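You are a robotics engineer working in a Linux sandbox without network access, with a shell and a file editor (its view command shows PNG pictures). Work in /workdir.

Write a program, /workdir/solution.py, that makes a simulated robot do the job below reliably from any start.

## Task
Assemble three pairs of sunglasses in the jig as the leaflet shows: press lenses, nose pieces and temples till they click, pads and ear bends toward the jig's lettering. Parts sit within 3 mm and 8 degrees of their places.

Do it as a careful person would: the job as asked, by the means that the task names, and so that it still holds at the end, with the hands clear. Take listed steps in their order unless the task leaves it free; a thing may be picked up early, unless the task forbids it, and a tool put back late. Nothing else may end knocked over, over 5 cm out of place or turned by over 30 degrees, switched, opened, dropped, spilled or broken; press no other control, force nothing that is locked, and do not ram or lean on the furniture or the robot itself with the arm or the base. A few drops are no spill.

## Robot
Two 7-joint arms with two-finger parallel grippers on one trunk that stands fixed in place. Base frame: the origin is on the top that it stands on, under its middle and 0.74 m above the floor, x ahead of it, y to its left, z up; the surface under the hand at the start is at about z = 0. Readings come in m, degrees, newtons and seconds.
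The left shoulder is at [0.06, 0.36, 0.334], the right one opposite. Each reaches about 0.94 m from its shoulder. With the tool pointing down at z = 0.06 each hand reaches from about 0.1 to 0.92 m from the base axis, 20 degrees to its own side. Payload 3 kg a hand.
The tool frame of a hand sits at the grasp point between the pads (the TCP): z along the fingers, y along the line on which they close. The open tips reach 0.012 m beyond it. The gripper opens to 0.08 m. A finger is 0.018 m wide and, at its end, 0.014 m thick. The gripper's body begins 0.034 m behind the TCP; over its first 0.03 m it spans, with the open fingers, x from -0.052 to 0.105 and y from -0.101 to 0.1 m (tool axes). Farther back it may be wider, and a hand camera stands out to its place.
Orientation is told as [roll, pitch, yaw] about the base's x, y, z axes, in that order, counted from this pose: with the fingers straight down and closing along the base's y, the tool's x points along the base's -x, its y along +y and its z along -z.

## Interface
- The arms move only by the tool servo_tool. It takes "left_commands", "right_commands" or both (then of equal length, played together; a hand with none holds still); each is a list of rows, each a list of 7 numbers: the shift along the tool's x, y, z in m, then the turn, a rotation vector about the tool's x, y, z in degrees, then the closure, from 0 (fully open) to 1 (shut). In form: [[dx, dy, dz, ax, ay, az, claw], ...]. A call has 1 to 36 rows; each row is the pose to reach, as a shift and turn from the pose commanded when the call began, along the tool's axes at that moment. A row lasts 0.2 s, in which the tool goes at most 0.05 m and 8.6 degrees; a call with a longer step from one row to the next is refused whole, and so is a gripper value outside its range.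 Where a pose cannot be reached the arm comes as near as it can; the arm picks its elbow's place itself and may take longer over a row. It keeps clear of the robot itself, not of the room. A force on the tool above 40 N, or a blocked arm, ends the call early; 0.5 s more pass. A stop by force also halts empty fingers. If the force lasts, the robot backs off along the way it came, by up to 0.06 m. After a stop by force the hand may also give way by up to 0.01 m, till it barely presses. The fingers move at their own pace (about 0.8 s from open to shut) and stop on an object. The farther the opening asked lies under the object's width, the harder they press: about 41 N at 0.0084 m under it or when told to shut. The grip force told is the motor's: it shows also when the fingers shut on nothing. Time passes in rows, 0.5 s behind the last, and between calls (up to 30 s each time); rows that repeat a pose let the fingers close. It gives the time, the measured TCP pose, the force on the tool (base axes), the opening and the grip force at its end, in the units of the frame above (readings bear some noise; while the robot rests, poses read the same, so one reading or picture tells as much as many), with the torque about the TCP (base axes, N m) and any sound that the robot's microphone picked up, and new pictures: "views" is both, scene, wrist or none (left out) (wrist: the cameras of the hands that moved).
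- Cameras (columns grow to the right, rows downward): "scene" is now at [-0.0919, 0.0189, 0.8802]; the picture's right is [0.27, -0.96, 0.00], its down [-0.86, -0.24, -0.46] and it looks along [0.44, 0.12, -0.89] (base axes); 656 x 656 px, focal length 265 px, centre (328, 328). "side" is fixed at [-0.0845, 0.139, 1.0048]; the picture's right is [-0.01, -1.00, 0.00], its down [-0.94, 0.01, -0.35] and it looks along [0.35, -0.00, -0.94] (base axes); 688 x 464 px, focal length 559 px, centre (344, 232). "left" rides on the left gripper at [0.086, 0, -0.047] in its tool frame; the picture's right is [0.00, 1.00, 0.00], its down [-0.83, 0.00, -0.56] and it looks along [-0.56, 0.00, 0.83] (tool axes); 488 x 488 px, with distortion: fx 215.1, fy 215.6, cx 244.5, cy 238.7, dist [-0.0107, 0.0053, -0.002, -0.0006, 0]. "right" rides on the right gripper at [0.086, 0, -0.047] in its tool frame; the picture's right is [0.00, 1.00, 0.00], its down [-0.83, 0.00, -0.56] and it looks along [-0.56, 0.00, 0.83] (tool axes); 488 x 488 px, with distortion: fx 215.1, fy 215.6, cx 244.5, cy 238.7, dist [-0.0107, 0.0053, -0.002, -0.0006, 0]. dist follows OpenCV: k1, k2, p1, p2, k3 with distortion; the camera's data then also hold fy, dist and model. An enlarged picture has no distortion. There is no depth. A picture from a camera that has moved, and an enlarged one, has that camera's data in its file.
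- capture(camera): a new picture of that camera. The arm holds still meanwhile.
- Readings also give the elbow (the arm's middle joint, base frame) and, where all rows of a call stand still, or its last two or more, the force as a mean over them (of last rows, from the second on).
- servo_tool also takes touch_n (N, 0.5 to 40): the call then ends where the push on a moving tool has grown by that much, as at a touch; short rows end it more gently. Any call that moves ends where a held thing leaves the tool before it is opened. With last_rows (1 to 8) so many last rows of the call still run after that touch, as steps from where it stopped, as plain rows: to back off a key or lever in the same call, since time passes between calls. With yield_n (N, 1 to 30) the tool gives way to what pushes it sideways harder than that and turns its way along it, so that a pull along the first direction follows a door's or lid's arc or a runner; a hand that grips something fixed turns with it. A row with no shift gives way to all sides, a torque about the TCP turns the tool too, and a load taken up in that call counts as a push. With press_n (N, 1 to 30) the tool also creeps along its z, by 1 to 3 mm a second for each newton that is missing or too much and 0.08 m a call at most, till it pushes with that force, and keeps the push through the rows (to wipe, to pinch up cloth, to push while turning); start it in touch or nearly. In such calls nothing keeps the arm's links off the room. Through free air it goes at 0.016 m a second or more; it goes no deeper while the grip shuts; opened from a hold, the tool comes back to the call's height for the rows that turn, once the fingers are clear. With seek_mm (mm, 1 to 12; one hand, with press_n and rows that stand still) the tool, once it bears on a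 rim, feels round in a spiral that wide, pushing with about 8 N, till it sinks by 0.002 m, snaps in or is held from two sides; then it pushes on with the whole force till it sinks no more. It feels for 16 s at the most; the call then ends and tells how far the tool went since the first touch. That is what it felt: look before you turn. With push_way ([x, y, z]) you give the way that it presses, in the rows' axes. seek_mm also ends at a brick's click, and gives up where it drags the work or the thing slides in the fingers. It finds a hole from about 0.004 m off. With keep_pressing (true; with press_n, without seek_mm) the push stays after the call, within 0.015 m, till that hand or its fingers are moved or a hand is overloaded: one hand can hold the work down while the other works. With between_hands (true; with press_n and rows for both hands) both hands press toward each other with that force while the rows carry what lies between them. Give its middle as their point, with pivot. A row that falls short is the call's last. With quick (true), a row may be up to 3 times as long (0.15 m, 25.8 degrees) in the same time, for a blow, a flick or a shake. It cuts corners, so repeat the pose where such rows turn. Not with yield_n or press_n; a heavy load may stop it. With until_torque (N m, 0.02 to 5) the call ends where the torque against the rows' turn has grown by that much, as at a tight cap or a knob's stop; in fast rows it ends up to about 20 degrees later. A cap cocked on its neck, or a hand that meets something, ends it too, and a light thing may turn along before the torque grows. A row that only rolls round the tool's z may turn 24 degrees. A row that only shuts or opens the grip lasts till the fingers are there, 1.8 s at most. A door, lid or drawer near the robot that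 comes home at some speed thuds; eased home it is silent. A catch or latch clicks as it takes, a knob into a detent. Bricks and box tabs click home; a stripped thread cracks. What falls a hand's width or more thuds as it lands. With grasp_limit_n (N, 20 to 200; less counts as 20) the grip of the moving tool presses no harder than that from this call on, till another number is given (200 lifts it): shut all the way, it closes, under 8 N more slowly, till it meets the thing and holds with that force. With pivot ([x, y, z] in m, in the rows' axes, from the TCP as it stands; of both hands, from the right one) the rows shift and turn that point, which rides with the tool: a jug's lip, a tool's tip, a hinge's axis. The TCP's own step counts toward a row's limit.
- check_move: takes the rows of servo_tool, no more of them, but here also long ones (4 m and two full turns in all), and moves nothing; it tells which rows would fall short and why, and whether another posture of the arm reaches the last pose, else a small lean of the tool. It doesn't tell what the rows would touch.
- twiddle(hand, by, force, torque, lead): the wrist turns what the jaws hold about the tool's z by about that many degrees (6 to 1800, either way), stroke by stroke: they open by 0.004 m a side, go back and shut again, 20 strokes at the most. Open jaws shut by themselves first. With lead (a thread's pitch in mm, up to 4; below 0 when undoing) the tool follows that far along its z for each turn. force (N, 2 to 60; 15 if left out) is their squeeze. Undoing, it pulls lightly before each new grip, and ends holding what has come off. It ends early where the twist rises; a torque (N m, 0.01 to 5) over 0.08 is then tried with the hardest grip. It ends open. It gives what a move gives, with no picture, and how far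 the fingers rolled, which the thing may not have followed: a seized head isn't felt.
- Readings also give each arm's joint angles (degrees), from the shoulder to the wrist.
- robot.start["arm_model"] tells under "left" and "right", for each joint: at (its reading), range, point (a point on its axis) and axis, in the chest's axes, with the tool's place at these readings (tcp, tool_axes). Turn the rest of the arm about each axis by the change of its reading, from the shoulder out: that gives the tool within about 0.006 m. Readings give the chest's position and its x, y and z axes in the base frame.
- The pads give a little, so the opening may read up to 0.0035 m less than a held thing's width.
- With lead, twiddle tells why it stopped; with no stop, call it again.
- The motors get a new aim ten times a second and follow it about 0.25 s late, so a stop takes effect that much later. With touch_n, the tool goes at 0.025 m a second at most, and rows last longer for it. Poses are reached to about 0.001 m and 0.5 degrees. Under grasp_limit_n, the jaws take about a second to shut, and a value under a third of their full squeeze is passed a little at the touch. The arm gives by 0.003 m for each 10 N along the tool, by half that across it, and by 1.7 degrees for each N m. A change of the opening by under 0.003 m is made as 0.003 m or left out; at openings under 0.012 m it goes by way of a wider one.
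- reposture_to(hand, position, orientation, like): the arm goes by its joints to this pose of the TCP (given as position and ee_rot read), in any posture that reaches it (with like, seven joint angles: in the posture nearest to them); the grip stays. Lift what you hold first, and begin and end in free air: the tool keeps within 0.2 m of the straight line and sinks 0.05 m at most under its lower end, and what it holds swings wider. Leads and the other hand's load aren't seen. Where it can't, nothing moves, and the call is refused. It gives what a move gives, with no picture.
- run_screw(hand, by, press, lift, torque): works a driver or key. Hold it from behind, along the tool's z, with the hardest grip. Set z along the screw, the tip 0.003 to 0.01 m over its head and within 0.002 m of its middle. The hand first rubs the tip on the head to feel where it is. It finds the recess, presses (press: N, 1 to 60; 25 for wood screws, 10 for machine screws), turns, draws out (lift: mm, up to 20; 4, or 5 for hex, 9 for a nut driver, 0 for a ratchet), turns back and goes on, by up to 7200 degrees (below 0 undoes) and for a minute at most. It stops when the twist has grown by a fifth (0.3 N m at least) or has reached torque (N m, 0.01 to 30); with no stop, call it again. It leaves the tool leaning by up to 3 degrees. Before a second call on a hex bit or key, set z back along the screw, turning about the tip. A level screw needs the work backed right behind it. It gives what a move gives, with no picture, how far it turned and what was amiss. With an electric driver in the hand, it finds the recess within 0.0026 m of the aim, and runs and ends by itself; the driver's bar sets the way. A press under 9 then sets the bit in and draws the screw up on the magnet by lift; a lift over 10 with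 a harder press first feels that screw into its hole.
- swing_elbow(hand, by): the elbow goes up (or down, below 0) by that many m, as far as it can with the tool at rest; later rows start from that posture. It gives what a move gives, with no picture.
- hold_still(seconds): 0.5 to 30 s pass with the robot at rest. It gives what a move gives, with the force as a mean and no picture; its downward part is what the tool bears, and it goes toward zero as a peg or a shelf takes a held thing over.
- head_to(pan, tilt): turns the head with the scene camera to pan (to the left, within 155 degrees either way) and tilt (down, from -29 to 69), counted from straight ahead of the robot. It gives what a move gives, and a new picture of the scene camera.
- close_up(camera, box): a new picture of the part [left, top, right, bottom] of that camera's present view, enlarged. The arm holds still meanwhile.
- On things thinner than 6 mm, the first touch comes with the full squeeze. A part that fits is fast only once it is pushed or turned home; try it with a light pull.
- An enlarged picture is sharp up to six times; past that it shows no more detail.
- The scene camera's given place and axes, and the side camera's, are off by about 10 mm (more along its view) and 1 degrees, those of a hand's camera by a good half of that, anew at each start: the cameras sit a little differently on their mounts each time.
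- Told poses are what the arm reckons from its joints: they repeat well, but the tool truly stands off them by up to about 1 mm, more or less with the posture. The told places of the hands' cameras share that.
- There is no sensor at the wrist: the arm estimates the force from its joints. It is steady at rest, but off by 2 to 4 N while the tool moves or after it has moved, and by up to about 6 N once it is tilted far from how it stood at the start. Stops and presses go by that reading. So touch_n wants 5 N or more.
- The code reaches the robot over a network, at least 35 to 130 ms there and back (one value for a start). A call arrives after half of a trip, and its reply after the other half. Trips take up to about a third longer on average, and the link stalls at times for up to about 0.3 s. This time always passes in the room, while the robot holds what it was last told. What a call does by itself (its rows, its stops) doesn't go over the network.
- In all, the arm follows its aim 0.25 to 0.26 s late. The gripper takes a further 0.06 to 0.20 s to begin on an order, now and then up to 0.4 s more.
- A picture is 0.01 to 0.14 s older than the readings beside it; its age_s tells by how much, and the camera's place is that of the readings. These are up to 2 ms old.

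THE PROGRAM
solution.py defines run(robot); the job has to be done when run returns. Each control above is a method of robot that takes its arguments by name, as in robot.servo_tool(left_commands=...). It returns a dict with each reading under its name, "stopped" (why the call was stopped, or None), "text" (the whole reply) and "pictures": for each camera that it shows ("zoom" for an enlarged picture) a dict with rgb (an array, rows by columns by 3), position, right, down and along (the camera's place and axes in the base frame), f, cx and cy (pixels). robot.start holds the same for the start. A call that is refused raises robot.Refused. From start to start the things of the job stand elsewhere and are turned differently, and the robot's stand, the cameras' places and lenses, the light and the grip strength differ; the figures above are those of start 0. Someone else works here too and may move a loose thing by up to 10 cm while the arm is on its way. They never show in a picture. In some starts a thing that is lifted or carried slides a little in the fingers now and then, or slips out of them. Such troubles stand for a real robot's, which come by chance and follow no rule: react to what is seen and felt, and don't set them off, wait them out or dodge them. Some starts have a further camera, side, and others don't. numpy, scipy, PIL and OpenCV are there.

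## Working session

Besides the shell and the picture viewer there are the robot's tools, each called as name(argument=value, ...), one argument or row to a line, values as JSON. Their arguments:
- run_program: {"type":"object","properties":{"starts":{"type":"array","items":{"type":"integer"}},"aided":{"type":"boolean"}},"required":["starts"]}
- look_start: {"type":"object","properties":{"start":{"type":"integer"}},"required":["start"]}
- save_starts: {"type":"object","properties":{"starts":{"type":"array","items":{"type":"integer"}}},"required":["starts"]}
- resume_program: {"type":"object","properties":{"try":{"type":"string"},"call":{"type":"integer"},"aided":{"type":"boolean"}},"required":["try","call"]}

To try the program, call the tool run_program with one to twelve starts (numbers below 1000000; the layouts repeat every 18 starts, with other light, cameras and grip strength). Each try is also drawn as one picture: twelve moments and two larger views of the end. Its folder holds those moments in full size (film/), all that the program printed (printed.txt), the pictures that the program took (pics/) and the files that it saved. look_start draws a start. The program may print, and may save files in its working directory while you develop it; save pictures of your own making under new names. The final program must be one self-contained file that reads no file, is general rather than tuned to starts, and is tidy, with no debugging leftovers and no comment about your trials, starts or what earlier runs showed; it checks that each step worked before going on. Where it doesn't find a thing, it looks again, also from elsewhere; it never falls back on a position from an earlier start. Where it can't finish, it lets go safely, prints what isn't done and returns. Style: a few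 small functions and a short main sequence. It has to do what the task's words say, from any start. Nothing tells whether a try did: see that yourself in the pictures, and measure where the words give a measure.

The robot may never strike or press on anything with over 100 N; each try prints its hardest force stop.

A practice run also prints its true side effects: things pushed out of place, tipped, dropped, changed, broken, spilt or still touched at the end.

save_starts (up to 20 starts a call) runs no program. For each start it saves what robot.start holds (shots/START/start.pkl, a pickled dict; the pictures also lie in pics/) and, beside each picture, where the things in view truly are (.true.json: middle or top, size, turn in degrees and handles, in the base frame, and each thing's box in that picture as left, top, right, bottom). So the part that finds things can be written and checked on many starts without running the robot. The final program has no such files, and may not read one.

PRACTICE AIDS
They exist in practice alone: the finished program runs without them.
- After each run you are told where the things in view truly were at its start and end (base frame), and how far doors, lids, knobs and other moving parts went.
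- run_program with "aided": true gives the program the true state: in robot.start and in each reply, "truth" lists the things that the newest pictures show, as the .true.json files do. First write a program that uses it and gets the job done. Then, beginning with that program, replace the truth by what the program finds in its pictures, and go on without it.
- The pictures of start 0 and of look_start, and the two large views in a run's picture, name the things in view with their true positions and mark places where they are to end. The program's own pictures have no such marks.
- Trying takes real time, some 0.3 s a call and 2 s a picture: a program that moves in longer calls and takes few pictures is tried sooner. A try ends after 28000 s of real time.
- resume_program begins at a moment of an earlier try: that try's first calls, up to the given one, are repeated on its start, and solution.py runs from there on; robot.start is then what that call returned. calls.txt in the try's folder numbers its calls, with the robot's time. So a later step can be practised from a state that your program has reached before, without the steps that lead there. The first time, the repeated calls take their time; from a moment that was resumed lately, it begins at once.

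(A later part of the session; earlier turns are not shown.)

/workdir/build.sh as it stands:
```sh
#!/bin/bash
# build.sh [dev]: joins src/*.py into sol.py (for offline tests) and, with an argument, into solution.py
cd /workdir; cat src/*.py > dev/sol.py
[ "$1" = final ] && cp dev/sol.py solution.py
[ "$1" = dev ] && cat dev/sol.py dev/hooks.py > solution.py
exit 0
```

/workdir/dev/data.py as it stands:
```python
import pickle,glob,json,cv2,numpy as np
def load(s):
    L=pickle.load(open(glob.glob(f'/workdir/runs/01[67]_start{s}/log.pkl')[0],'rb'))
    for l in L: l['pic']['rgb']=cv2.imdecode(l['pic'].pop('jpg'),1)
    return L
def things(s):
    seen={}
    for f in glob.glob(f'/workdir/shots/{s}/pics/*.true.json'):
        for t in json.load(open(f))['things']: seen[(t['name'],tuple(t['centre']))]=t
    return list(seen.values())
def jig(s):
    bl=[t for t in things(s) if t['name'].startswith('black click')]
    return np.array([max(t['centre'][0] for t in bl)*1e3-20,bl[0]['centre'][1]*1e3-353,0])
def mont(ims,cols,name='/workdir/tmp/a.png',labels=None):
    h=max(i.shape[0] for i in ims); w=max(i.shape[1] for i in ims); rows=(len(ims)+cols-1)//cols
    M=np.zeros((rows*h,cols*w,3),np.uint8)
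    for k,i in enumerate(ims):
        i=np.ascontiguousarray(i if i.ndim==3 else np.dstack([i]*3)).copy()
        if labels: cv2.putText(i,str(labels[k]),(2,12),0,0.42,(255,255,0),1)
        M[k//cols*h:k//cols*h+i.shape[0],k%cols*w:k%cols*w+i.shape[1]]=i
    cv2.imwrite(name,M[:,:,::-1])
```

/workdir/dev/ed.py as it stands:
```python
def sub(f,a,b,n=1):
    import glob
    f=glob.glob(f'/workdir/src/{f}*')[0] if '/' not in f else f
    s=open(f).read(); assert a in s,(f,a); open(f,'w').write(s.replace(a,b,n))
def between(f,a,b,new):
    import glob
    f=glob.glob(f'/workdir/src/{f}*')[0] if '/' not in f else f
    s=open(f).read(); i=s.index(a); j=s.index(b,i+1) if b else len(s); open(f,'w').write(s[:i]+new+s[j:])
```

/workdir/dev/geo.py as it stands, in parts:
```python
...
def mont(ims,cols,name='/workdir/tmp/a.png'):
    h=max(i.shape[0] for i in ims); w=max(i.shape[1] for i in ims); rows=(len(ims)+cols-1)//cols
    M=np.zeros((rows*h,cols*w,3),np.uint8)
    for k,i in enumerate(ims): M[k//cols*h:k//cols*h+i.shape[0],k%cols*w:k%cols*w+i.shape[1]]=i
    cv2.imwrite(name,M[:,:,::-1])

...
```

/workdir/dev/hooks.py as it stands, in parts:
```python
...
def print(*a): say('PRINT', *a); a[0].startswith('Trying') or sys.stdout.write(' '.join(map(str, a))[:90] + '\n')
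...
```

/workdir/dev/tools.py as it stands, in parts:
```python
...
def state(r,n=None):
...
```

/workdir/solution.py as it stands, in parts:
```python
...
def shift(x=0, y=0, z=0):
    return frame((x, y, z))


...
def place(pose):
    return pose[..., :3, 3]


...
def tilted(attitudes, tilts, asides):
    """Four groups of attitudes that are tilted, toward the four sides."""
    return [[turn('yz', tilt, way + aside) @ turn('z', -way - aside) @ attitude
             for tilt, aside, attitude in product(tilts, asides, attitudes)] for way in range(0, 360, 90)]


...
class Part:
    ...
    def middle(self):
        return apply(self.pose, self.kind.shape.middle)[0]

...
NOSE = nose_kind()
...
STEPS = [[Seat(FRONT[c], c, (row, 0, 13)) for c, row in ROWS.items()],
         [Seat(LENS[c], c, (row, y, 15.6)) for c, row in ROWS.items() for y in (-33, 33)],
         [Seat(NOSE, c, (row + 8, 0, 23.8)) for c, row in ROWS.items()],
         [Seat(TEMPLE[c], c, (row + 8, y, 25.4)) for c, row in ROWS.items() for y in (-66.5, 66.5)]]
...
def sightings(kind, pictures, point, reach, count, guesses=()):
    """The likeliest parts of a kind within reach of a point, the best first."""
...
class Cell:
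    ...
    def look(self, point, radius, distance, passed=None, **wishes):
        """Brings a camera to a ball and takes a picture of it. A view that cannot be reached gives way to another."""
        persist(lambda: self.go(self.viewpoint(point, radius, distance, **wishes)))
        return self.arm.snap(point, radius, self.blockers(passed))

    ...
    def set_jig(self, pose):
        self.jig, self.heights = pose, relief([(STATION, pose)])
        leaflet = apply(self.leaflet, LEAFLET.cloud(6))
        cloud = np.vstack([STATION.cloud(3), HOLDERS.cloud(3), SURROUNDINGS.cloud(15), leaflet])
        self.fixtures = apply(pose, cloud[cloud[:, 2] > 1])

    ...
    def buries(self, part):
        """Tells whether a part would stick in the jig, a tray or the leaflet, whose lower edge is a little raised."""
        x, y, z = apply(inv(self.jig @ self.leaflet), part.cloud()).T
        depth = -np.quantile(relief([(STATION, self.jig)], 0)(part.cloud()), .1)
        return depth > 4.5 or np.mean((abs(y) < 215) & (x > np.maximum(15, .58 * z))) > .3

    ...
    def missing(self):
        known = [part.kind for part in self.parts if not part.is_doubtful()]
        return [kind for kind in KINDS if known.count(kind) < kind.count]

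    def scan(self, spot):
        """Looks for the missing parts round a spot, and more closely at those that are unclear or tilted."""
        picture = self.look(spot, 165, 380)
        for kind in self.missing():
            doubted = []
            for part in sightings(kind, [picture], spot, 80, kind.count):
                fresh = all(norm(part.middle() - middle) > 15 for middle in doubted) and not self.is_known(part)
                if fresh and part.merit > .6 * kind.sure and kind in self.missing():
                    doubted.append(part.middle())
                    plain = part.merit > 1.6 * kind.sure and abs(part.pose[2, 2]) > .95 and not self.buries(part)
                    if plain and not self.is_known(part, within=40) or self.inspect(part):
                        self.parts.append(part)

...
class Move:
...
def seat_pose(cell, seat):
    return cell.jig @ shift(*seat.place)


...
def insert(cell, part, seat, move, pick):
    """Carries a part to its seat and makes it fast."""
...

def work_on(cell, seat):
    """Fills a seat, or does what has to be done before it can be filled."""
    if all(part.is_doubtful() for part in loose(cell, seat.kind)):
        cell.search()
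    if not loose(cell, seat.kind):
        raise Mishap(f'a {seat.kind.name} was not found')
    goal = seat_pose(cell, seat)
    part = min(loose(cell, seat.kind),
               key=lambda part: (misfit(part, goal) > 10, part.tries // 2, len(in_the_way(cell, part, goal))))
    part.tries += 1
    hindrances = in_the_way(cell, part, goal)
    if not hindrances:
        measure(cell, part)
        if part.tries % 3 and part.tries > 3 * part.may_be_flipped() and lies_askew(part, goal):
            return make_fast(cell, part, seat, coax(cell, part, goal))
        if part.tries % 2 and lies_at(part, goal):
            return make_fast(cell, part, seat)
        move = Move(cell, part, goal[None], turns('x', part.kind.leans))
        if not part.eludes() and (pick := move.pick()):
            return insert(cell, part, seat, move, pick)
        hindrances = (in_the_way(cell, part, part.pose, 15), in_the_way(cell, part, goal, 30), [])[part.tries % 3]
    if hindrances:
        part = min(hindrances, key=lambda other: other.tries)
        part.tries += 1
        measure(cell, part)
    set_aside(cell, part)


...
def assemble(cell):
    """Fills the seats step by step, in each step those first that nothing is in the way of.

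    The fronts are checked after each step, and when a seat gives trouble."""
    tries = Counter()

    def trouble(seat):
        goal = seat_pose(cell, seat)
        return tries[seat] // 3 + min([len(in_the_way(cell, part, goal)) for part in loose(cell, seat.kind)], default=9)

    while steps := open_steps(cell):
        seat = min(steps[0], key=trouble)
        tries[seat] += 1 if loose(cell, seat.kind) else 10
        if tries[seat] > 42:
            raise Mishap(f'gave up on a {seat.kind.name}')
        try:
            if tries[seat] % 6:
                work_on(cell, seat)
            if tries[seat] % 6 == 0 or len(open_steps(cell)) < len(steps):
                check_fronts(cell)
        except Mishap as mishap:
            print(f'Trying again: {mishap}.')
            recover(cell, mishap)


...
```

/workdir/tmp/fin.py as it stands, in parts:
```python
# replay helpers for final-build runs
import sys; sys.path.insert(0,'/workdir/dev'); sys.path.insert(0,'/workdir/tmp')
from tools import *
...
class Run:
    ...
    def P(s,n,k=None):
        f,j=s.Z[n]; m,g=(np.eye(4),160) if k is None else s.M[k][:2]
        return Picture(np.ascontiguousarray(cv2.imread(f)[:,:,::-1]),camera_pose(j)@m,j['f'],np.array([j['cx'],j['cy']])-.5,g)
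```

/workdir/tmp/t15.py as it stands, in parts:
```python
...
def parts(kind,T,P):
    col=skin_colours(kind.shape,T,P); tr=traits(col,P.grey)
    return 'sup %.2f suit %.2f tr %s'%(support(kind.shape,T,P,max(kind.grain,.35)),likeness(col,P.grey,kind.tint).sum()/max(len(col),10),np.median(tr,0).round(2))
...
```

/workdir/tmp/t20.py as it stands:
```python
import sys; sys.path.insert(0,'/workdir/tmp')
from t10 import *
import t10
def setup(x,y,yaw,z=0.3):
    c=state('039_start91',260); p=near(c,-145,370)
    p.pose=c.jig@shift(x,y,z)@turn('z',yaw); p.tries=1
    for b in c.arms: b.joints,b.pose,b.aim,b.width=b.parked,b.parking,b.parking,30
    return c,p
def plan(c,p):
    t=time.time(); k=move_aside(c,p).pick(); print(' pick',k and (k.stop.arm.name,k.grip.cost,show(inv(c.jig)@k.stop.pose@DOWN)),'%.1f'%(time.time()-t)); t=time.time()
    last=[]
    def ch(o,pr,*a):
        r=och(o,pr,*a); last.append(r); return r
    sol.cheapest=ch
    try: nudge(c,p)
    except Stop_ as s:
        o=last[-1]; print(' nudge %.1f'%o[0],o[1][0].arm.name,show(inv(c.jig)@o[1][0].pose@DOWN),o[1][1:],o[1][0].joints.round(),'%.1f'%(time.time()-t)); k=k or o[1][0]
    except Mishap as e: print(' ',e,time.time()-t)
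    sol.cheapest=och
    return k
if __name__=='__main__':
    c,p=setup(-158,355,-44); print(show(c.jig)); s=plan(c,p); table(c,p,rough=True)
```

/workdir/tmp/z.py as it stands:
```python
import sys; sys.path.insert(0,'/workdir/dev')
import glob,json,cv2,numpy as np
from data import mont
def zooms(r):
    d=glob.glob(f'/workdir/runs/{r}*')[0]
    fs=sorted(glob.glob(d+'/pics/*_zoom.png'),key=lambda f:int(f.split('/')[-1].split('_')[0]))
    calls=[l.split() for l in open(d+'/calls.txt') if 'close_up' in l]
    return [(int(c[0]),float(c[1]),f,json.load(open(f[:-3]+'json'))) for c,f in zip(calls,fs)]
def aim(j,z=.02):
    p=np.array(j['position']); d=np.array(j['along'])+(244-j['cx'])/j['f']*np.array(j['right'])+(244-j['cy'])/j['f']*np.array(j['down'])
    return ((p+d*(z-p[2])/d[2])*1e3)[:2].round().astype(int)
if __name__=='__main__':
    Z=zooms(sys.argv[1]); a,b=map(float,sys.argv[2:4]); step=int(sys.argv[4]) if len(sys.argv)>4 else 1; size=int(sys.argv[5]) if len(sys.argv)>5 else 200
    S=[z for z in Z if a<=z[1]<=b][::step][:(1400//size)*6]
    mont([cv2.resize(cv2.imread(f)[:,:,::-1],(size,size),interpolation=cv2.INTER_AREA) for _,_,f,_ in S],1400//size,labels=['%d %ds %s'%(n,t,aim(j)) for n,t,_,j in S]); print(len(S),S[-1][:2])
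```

View /workdir/tmp/a.png

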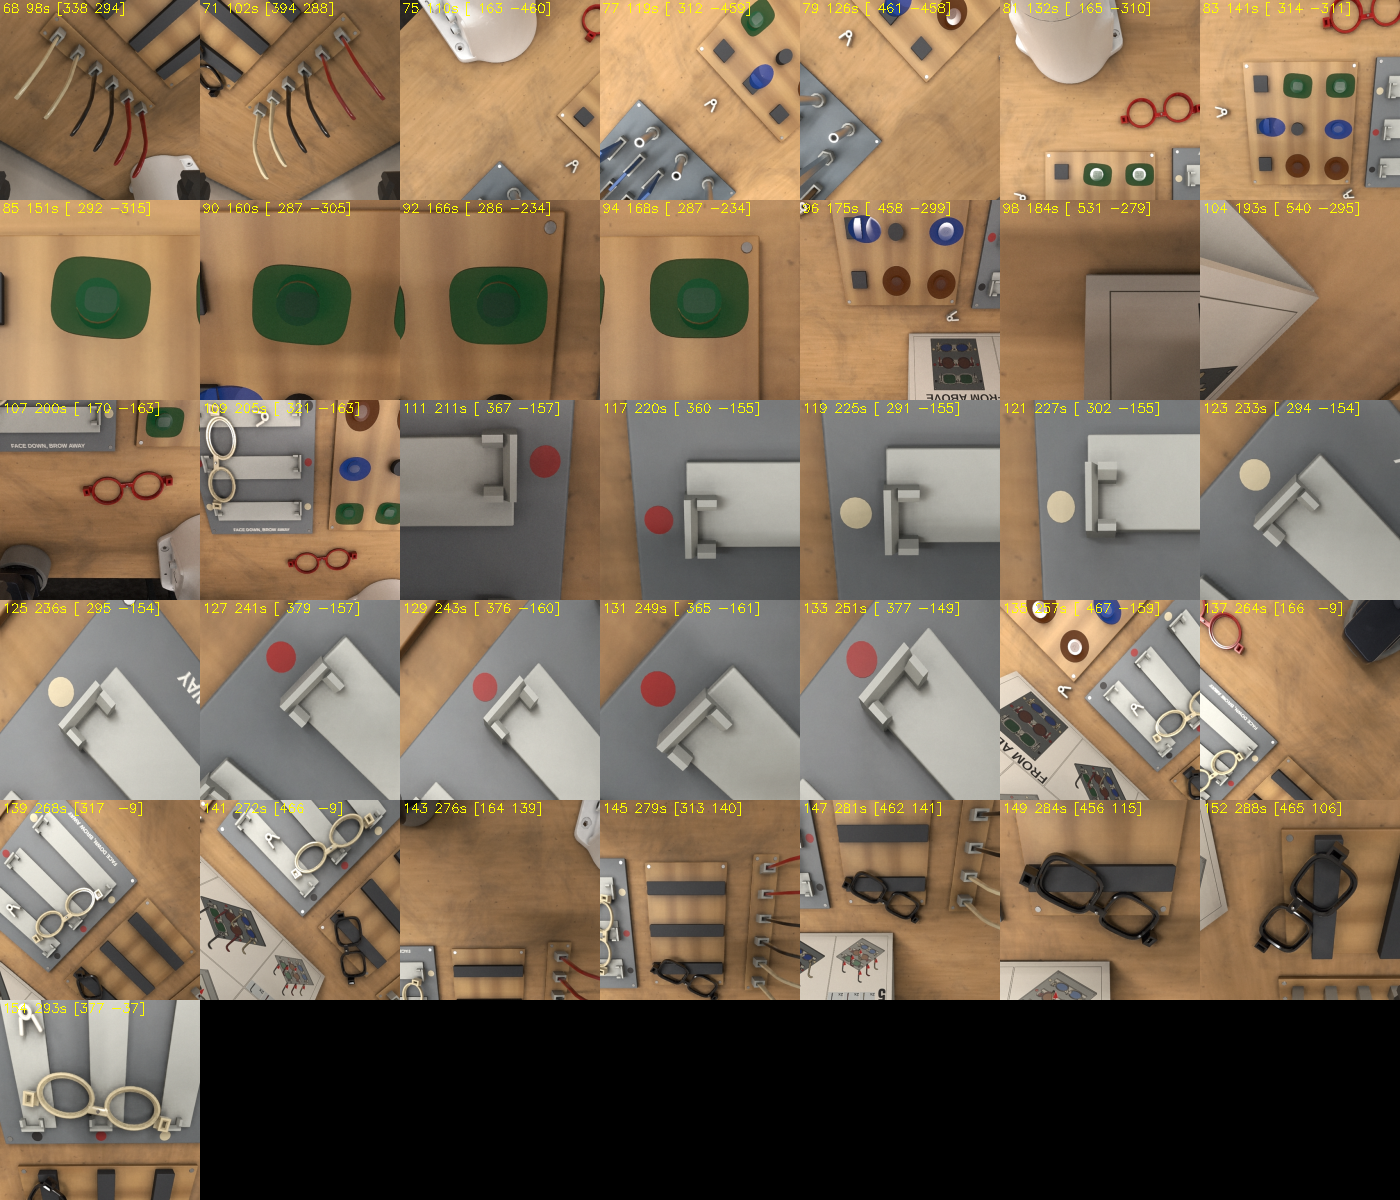

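```bash
cd /workdir; cat > tmp/e57.py <<'EOF'
import sys; sys.path.insert(0,'/workdir/dev')
from ed import *
sub('70','''    def scan(self, spot):
        """Looks for the missing parts round a spot, and more closely at those that are unclear or tilted."""
        picture = self.look(spot, 165, 380)
        for kind in self.missing():
''','''    def scan(self, spot, *suspects):
        """Looks round a spot for missing or suspected kinds of part, and more closely at unclear or tilted ones."""
        picture = self.look(spot, 165, 380)
        for kind in suspects or self.missing():
''')
sub('70','''part.merit > .6 * kind.sure and kind in self.missing():''','''part.merit > .6 * kind.sure and kind in (suspects or self.missing()):''')
sub('80','''    The fronts are checked after each step, and when a seat gives trouble."""''','''    The fronts are checked after each step, and when a seat gives trouble. An unnoticed nose piece may lie on it."""''')
sub('80','''                work_on(cell, seat)
            if tries''','''                work_on(cell, seat)
            elif seat in STEPS[0] + STEPS[1]:
                cell.scan(place(seat_pose(cell, seat)), NOSE)
            if tries''')
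EOF
python tmp/e57.py && ./build.sh final && awk 'length>120' solution.py; diff tmp/solution_054.py solution.py; cat > tmp/t51.py <<'EOF'
import sys; sys.path.insert(0,'/workdir/tmp')
from fin import *
from t20 import state
R=Run('054_start152',(365,-80))
c=state('046_start119'); c.set_jig(R.M[1][2]); print(STEPS[0][2] in STEPS[0]+STEPS[1], STEPS[2][0] in STEPS[0]+STEPS[1])
c.parts=[Part(NOSE,shift(200+60*k,-400,5),1) for k in range(3)]
c.inspect=lambda part: print(' inspect',part.middle().round(),round(part.merit,2))
for n in (135,141):
    c.look=lambda *a,**k: R.P(n,1); del c.parts[3:]
    c.scan(place(seat_pose(c,STEPS[0][2])),NOSE); print(n,[(p.middle().round(),round(p.merit,2)) for p in c.parts[3:]])
for n,spot in ((77,(315,-455,14)),(96,(465,-305,14)),(135,(465,-155,14))):
    print(n,[(p.middle().round().tolist(),round(float(p.merit),2)) for p in sightings(NOSE,[R.P(n,1)],np.array(spot),80,3)[:6]])
for a,b,m in ((98,104,(531,-279,14)),(131,133,(372,-155,14))):
    print(a,[(p.middle().round().tolist(),round(float(p.merit),2),bool(c.buries(p))) for p in sightings(NOSE,[R.P(a,1),R.P(b,1)],np.array(m),20,1)[:4]])
EOF
cd tmp; timeout 100 python -u t51.py
```

```text
1351,1352c1351,1352
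<     def scan(self, spot):
<         """Looks for the missing parts round a spot, and more closely at those that are unclear or tilted."""
---
>     def scan(self, spot, *suspects):
>         """Looks round a spot for missing or suspected kinds of part, and more closely at unclear or tilted ones."""
1354c1354
<         for kind in self.missing():
---
>         for kind in suspects or self.missing():
1358c1358
<                 if fresh and part.merit > .6 * kind.sure and kind in self.missing():
---
>                 if fresh and part.merit > .6 * kind.sure and kind in (suspects or self.missing()):
1995c1995
<     The fronts are checked after each step, and when a seat gives trouble."""
---
>     The fronts are checked after each step, and when a seat gives trouble. An unnoticed nose piece may lie on it."""
2009a2010,2011
>             elif seat in STEPS[0] + STEPS[1]:
>                 cell.scan(place(seat_pose(cell, seat)), NOSE)
[18, 21, 24, 26, 28, 30, 38, 43] [-3.4  3.1  9.5] [ 0.3 -0.6 -0.7] [365.1 -80.3  -0.2] [0.  0.  0.6]
[46, 49, 54, 58, 60, 62] [ 3.1  0.6 -0.5] [-0.   0.   0.1] [364.5 -80.4  -0.5] [0.  0.  0.1]
True False
 inspect [ 431. -102.   15.] 0.33
 inspect [ 372. -151.   13.] 0.17
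 inspect [442. -11.  15.] 0.16
135 []
 inspect [ 431. -105.   10.] 0.37
 inspect [ 445. -154.    7.] 0.24
141 []
77 [([334.0, -448.0, 9.0], 0.46), ([335.0, -448.0, 8.0], 0.43), ([335.0, -448.0, 7.0], 0.42), ([335.0, -448.0, 8.0], 0.42), ([335.0, -448.0, 7.0], 0.42), ([335.0, -448.0, 7.0], 0.41)]
96 [([547.0, -274.0, 3.0], 0.23), ([546.0, -274.0, 5.0], 0.22), ([545.0, -274.0, 1.0], 0.11), ([540.0, -272.0, 9.0], 0.11), ([536.0, -272.0, 17.0], 0.1), ([541.0, -274.0, 6.0], 0.09)]
135 [([498.0, -212.0, 4.0], 0.43), ([499.0, -212.0, 2.0], 0.41), ([498.0, -212.0, 7.0], 0.41), ([498.0, -211.0, 8.0], 0.4), ([498.0, -212.0, 4.0], 0.38), ([431.0, -101.0, 12.0], 0.36)]
98 [([541.0, -277.0, 13.0], 0.07, False), ([541.0, -277.0, 14.0], 0.06, False), ([546.0, -276.0, 0.0], 0.05, True), ([546.0, -276.0, 0.0], 0.04, True)]
131 [([375.0, -151.0, 19.0], 0.14, True), ([375.0, -150.0, 20.0], 0.11, False), ([375.0, -152.0, 20.0], 0.11, False), ([374.0, -150.0, 18.0], 0.11, True)]
```

```bash
cd /workdir/tmp; python z.py 054_start154 1750 2700 3 170
```

```text
33 (1436, 2653.2)
```

View /workdir/tmp/a.png

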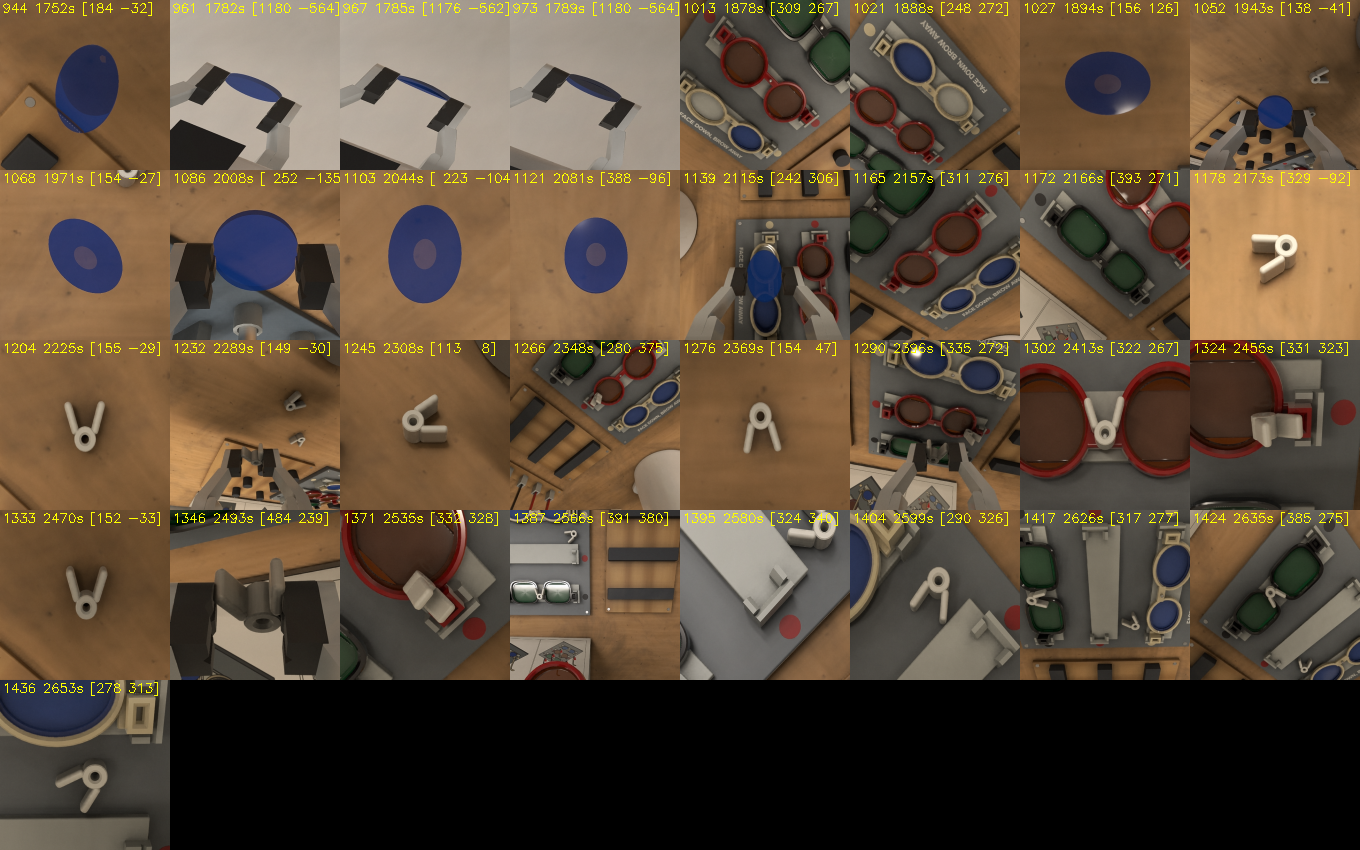

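```bash
cd /workdir; python -c "import solution"; rm -rf __pycache__; cp solution.py tmp/solution_055.py; cp -r src tmp/src_055
```

```text
(no output)
```

run_program(
  starts=[161,162],
)

```text
start 161: the program ran to its end; ended at 1908 s after 1098 calls; force stops 5, the hardest at 45 N; side effects: none; picture: runs/055_start161/film.png
truly, at the start (base frame, m): black sunglass front middle [0.233, -0.089, 0.014], turned 3.0 degrees; red sunglass front middle [0.375, 0.114, 0.024], turned 160.0 degrees; cream sunglass front middle [0.273, 0.362, 0.006], turned -179.0 degrees; square green lens middle [0.293, -0.24, 0.024], turned -90.0 degrees; black click-in temple middle [0.385, 0.273, 0.078], turned 180.0 degrees; square green lens middle [0.291, -0.325, 0.023], turned -89.0 degrees; black click-in temple middle [0.345, 0.273, 0.078], turned 180.0 degrees; nose piece middle [0.362, -0.104, 0.018], turned 82.0 degrees; round brown lens middle [0.437, -0.24, 0.024], turned -90.0 degrees; red click-in temple middle [0.305, 0.273, 0.078], turned 180.0 degrees; round brown lens middle [0.43, -0.308, 0.024], turned -90.0 degrees; red click-in temple middle [0.265, 0.273, 0.078], turned 180.0 degrees; nose piece middle [0.506, -0.22, 0.005], turned -19.0 degrees; oval blue lens middle [0.362, -0.237, 0.024], turned -91.0 degrees; cream click-in temple middle [0.465, 0.273, 0.078], turned 180.0 degrees; oval blue lens middle [0.364, -0.308, 0.024], turned -93.0 degrees
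truly, at the end (base frame, m): black sunglass front middle [0.437, -0.08, 0.019], turned -90.0 degrees; red sunglass front middle [0.365, -0.08, 0.019], turned -90.0 degrees; cream sunglass front middle [0.293, -0.08, 0.019], turned -90.0 degrees; square green lens middle [0.437, -0.113, 0.016], turned -90.0 degrees; black click-in temple middle [0.431, -0.013, 0.091], turned -90.0 degrees; square green lens middle [0.437, -0.047, 0.016], turned 90.0 degrees; black click-in temple middle [0.43, -0.146, 0.091], turned -91.0 degrees; nose piece middle [0.295, -0.08, 0.024], turned -91.0 degrees; round brown lens middle [0.365, -0.113, 0.016], turned -169.0 degrees; red click-in temple middle [0.359, -0.013, 0.091], turned -90.0 degrees; round brown lens middle [0.365, -0.047, 0.016], turned 67.0 degrees; red click-in temple middle [0.359, -0.146, 0.091], turned -90.0 degrees; nose piece middle [0.44, -0.08, 0.024], turned -90.0 degrees; oval blue lens middle [0.293, -0.047, 0.016], turned -90.0 degrees; cream click-in temple middle [0.286, -0.013, 0.091], turned -90.0 degrees; oval blue lens middle [0.293, -0.113, 0.016], turned -90.0 degrees
Trying again: the left arm found no way.
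Trying again: a brown lens slipped out of the fingers.
Trying again: a nose piece did not click.
Trying again: a nose piece has turned in the fingers.
All parts are on their seats.

start 162: the program ran to its end; ended at 2015 s after 1151 calls; force stops 3, the hardest at 50 N; side effects: none; picture: runs/055_start162/film.png
truly, at the start (base frame, m): black sunglass front middle [0.489, 0.166, 0.011], turned 92.0 degrees; red sunglass front middle [0.389, 0.154, 0.022], turned -84.0 degrees; cream sunglass front middle [0.385, -0.006, 0.019], turned -36.0 degrees; square green lens middle [0.292, -0.149, 0.024], turned -89.0 degrees; black click-in temple middle [0.385, 0.373, 0.078], turned -180.0 degrees; square green lens middle [0.293, -0.212, 0.024], turned -90.0 degrees; black click-in temple middle [0.345, 0.373, 0.078], turned -180.0 degrees; nose piece middle [0.151, 0.03, 0.005], turned -77.0 degrees; round brown lens middle [0.437, -0.14, 0.024], turned -90.0 degrees; red click-in temple middle [0.305, 0.373, 0.078], turned -180.0 degrees; round brown lens middle [0.429, -0.205, 0.024], turned -87.0 degrees; red click-in temple middle [0.265, 0.373, 0.078], turned -180.0 degrees; nose piece middle [0.192, 0.089, 0.005], turned 111.0 degrees; oval blue lens middle [0.365, -0.14, 0.024], turned -90.0 degrees; cream click-in temple middle [0.465, 0.373, 0.078], turned -180.0 degrees; oval blue lens middle [0.364, -0.225, 0.023], turned -93.0 degrees
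truly, at the end (base frame, m): black sunglass front middle [0.437, 0.02, 0.019], turned -90.0 degrees; red sunglass front middle [0.365, 0.02, 0.019], turned -90.0 degrees; cream sunglass front middle [0.293, 0.02, 0.019], turned -90.0 degrees; square green lens middle [0.437, -0.013, 0.016], turned -90.0 degrees; black click-in temple middle [0.431, 0.087, 0.091], turned -90.0 degrees; square green lens middle [0.437, 0.053, 0.016], turned -89.0 degrees; black click-in temple middle [0.431, -0.046, 0.091], turned -91.0 degrees; nose piece middle [0.296, 0.02, 0.024], turned -89.0 degrees; round brown lens middle [0.365, 0.053, 0.016], turned -148.0 degrees; red click-in temple middle [0.359, 0.087, 0.091], turned -90.0 degrees; round brown lens middle [0.365, -0.013, 0.016], turned -98.0 degrees; red click-in temple middle [0.359, -0.046, 0.091], turned -89.0 degrees; nose piece middle [0.44, 0.02, 0.024], turned -91.0 degrees; oval blue lens middle [0.293, -0.013, 0.016], turned -92.0 degrees; cream click-in temple middle [0.287, 0.086, 0.091], turned -90.0 degrees; oval blue lens middle [0.293, 0.053, 0.016], turned -90.0 degrees
Trying again: a cream front has turned in the fingers.
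Trying again: a nose piece did not click.
Trying again: a nose piece is no longer where it was.
All parts are on their seats.
```

```bash
cd /workdir; cmp solution.py tmp/solution_055.py && echo same; grep -nE "open\(|pickle|truth|runs/|imwrite" solution.py; python - <<'EOF'
import cv2,glob,numpy as np
ims=[]
for r in ['054_start153','054_start155','054_start156','054_start157','054_start158','054_start159','054_start160','055_start161','055_start162']:
    im=cv2.imread(f'runs/{r}/film.png'); ims.append(im)
print({i.shape for i in ims})
EOF
```

```text
same
{(1000, 1280, 3)}
```

View /workdir/runs/055_start161/film.png

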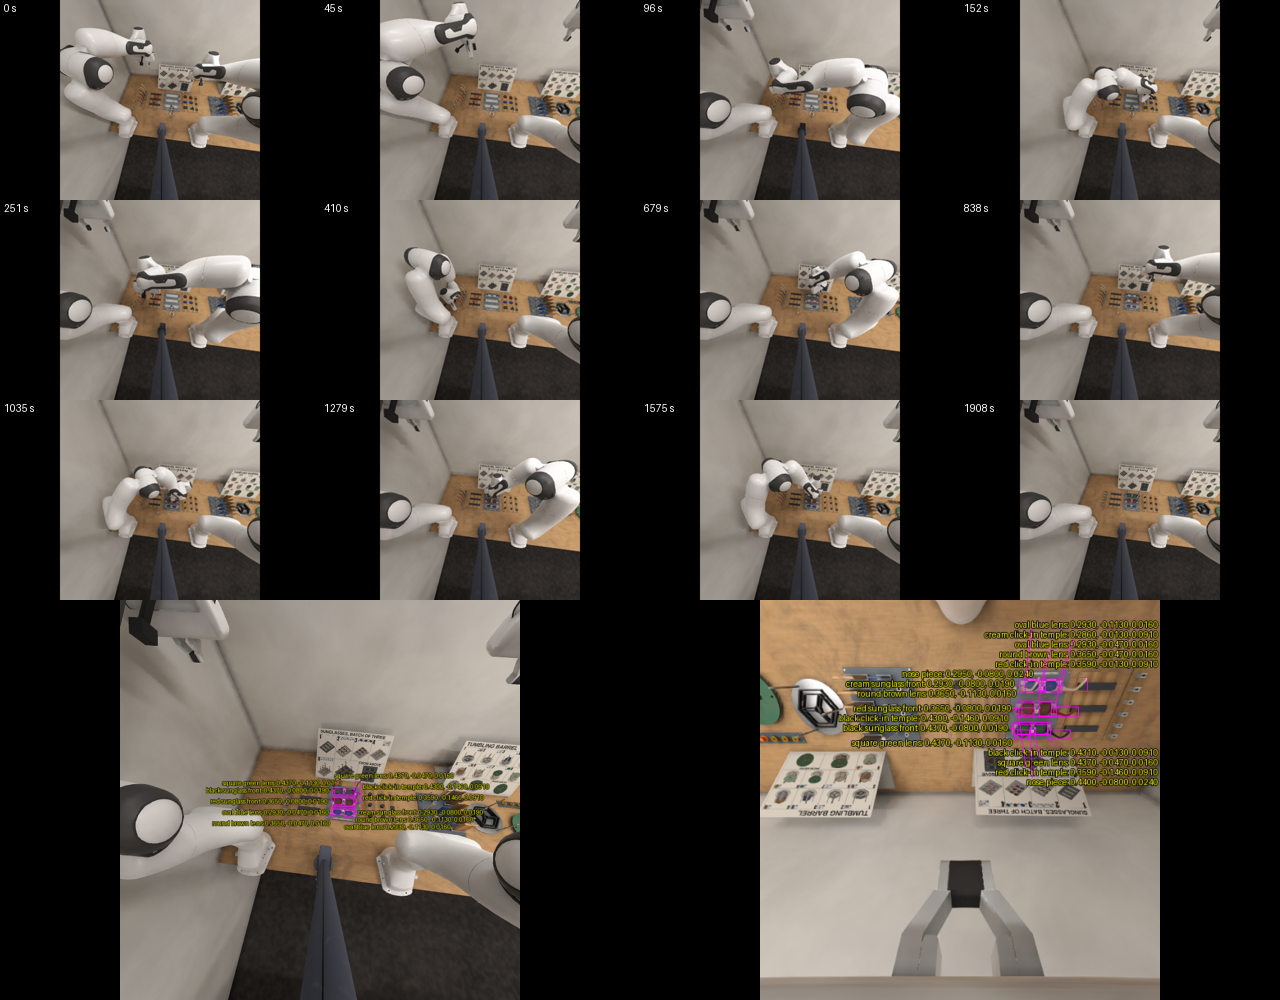

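```bash
cd /workdir/tmp; python - <<'EOF'
from z import *
ims=[];lab=[]
for r in ['054_start153','054_start155','054_start156','054_start157','054_start158','054_start159','054_start160','055_start161','055_start162']:
    for n,t,f,j in zooms(r)[-6:][::2]:
        ims.append(cv2.resize(cv2.imread(f)[:,:,::-1],(250,250),interpolation=cv2.INTER_AREA)); lab.append('%s %d'%(r[-3:],n))
mont(ims,6,labels=lab)
EOF
```

```text
(no output)
```

View /workdir/tmp/a.png

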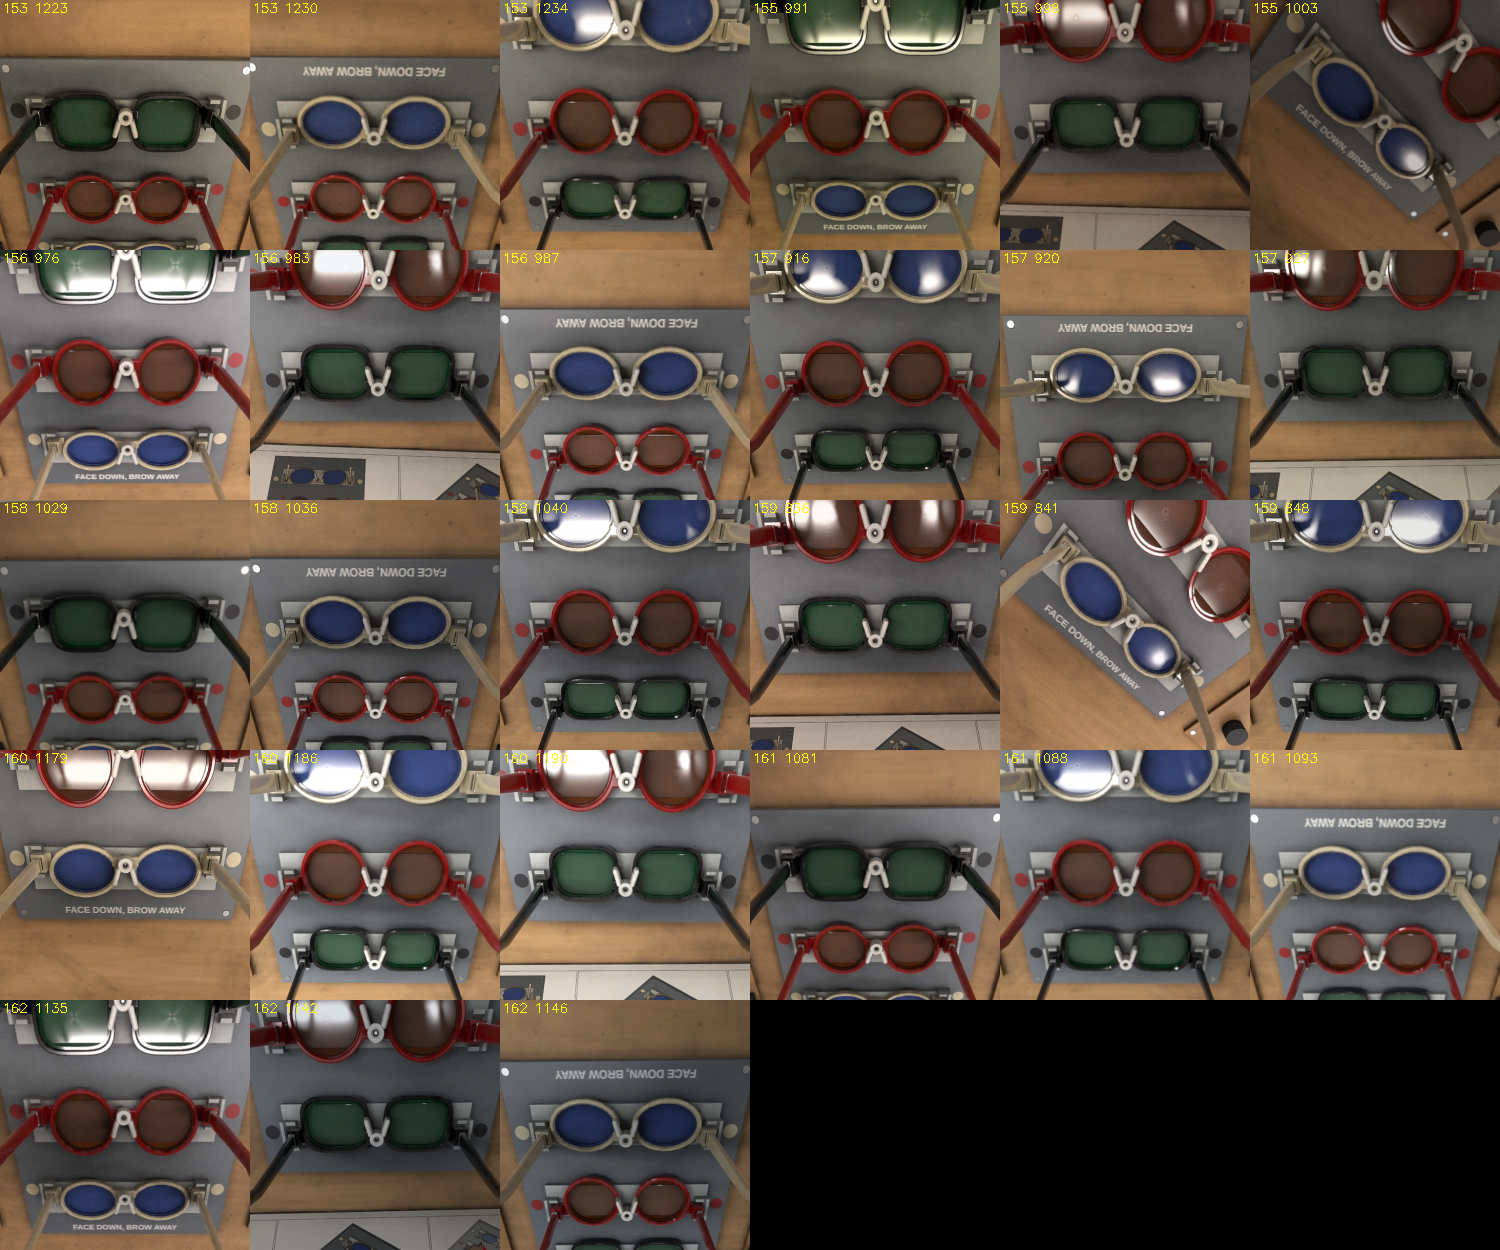

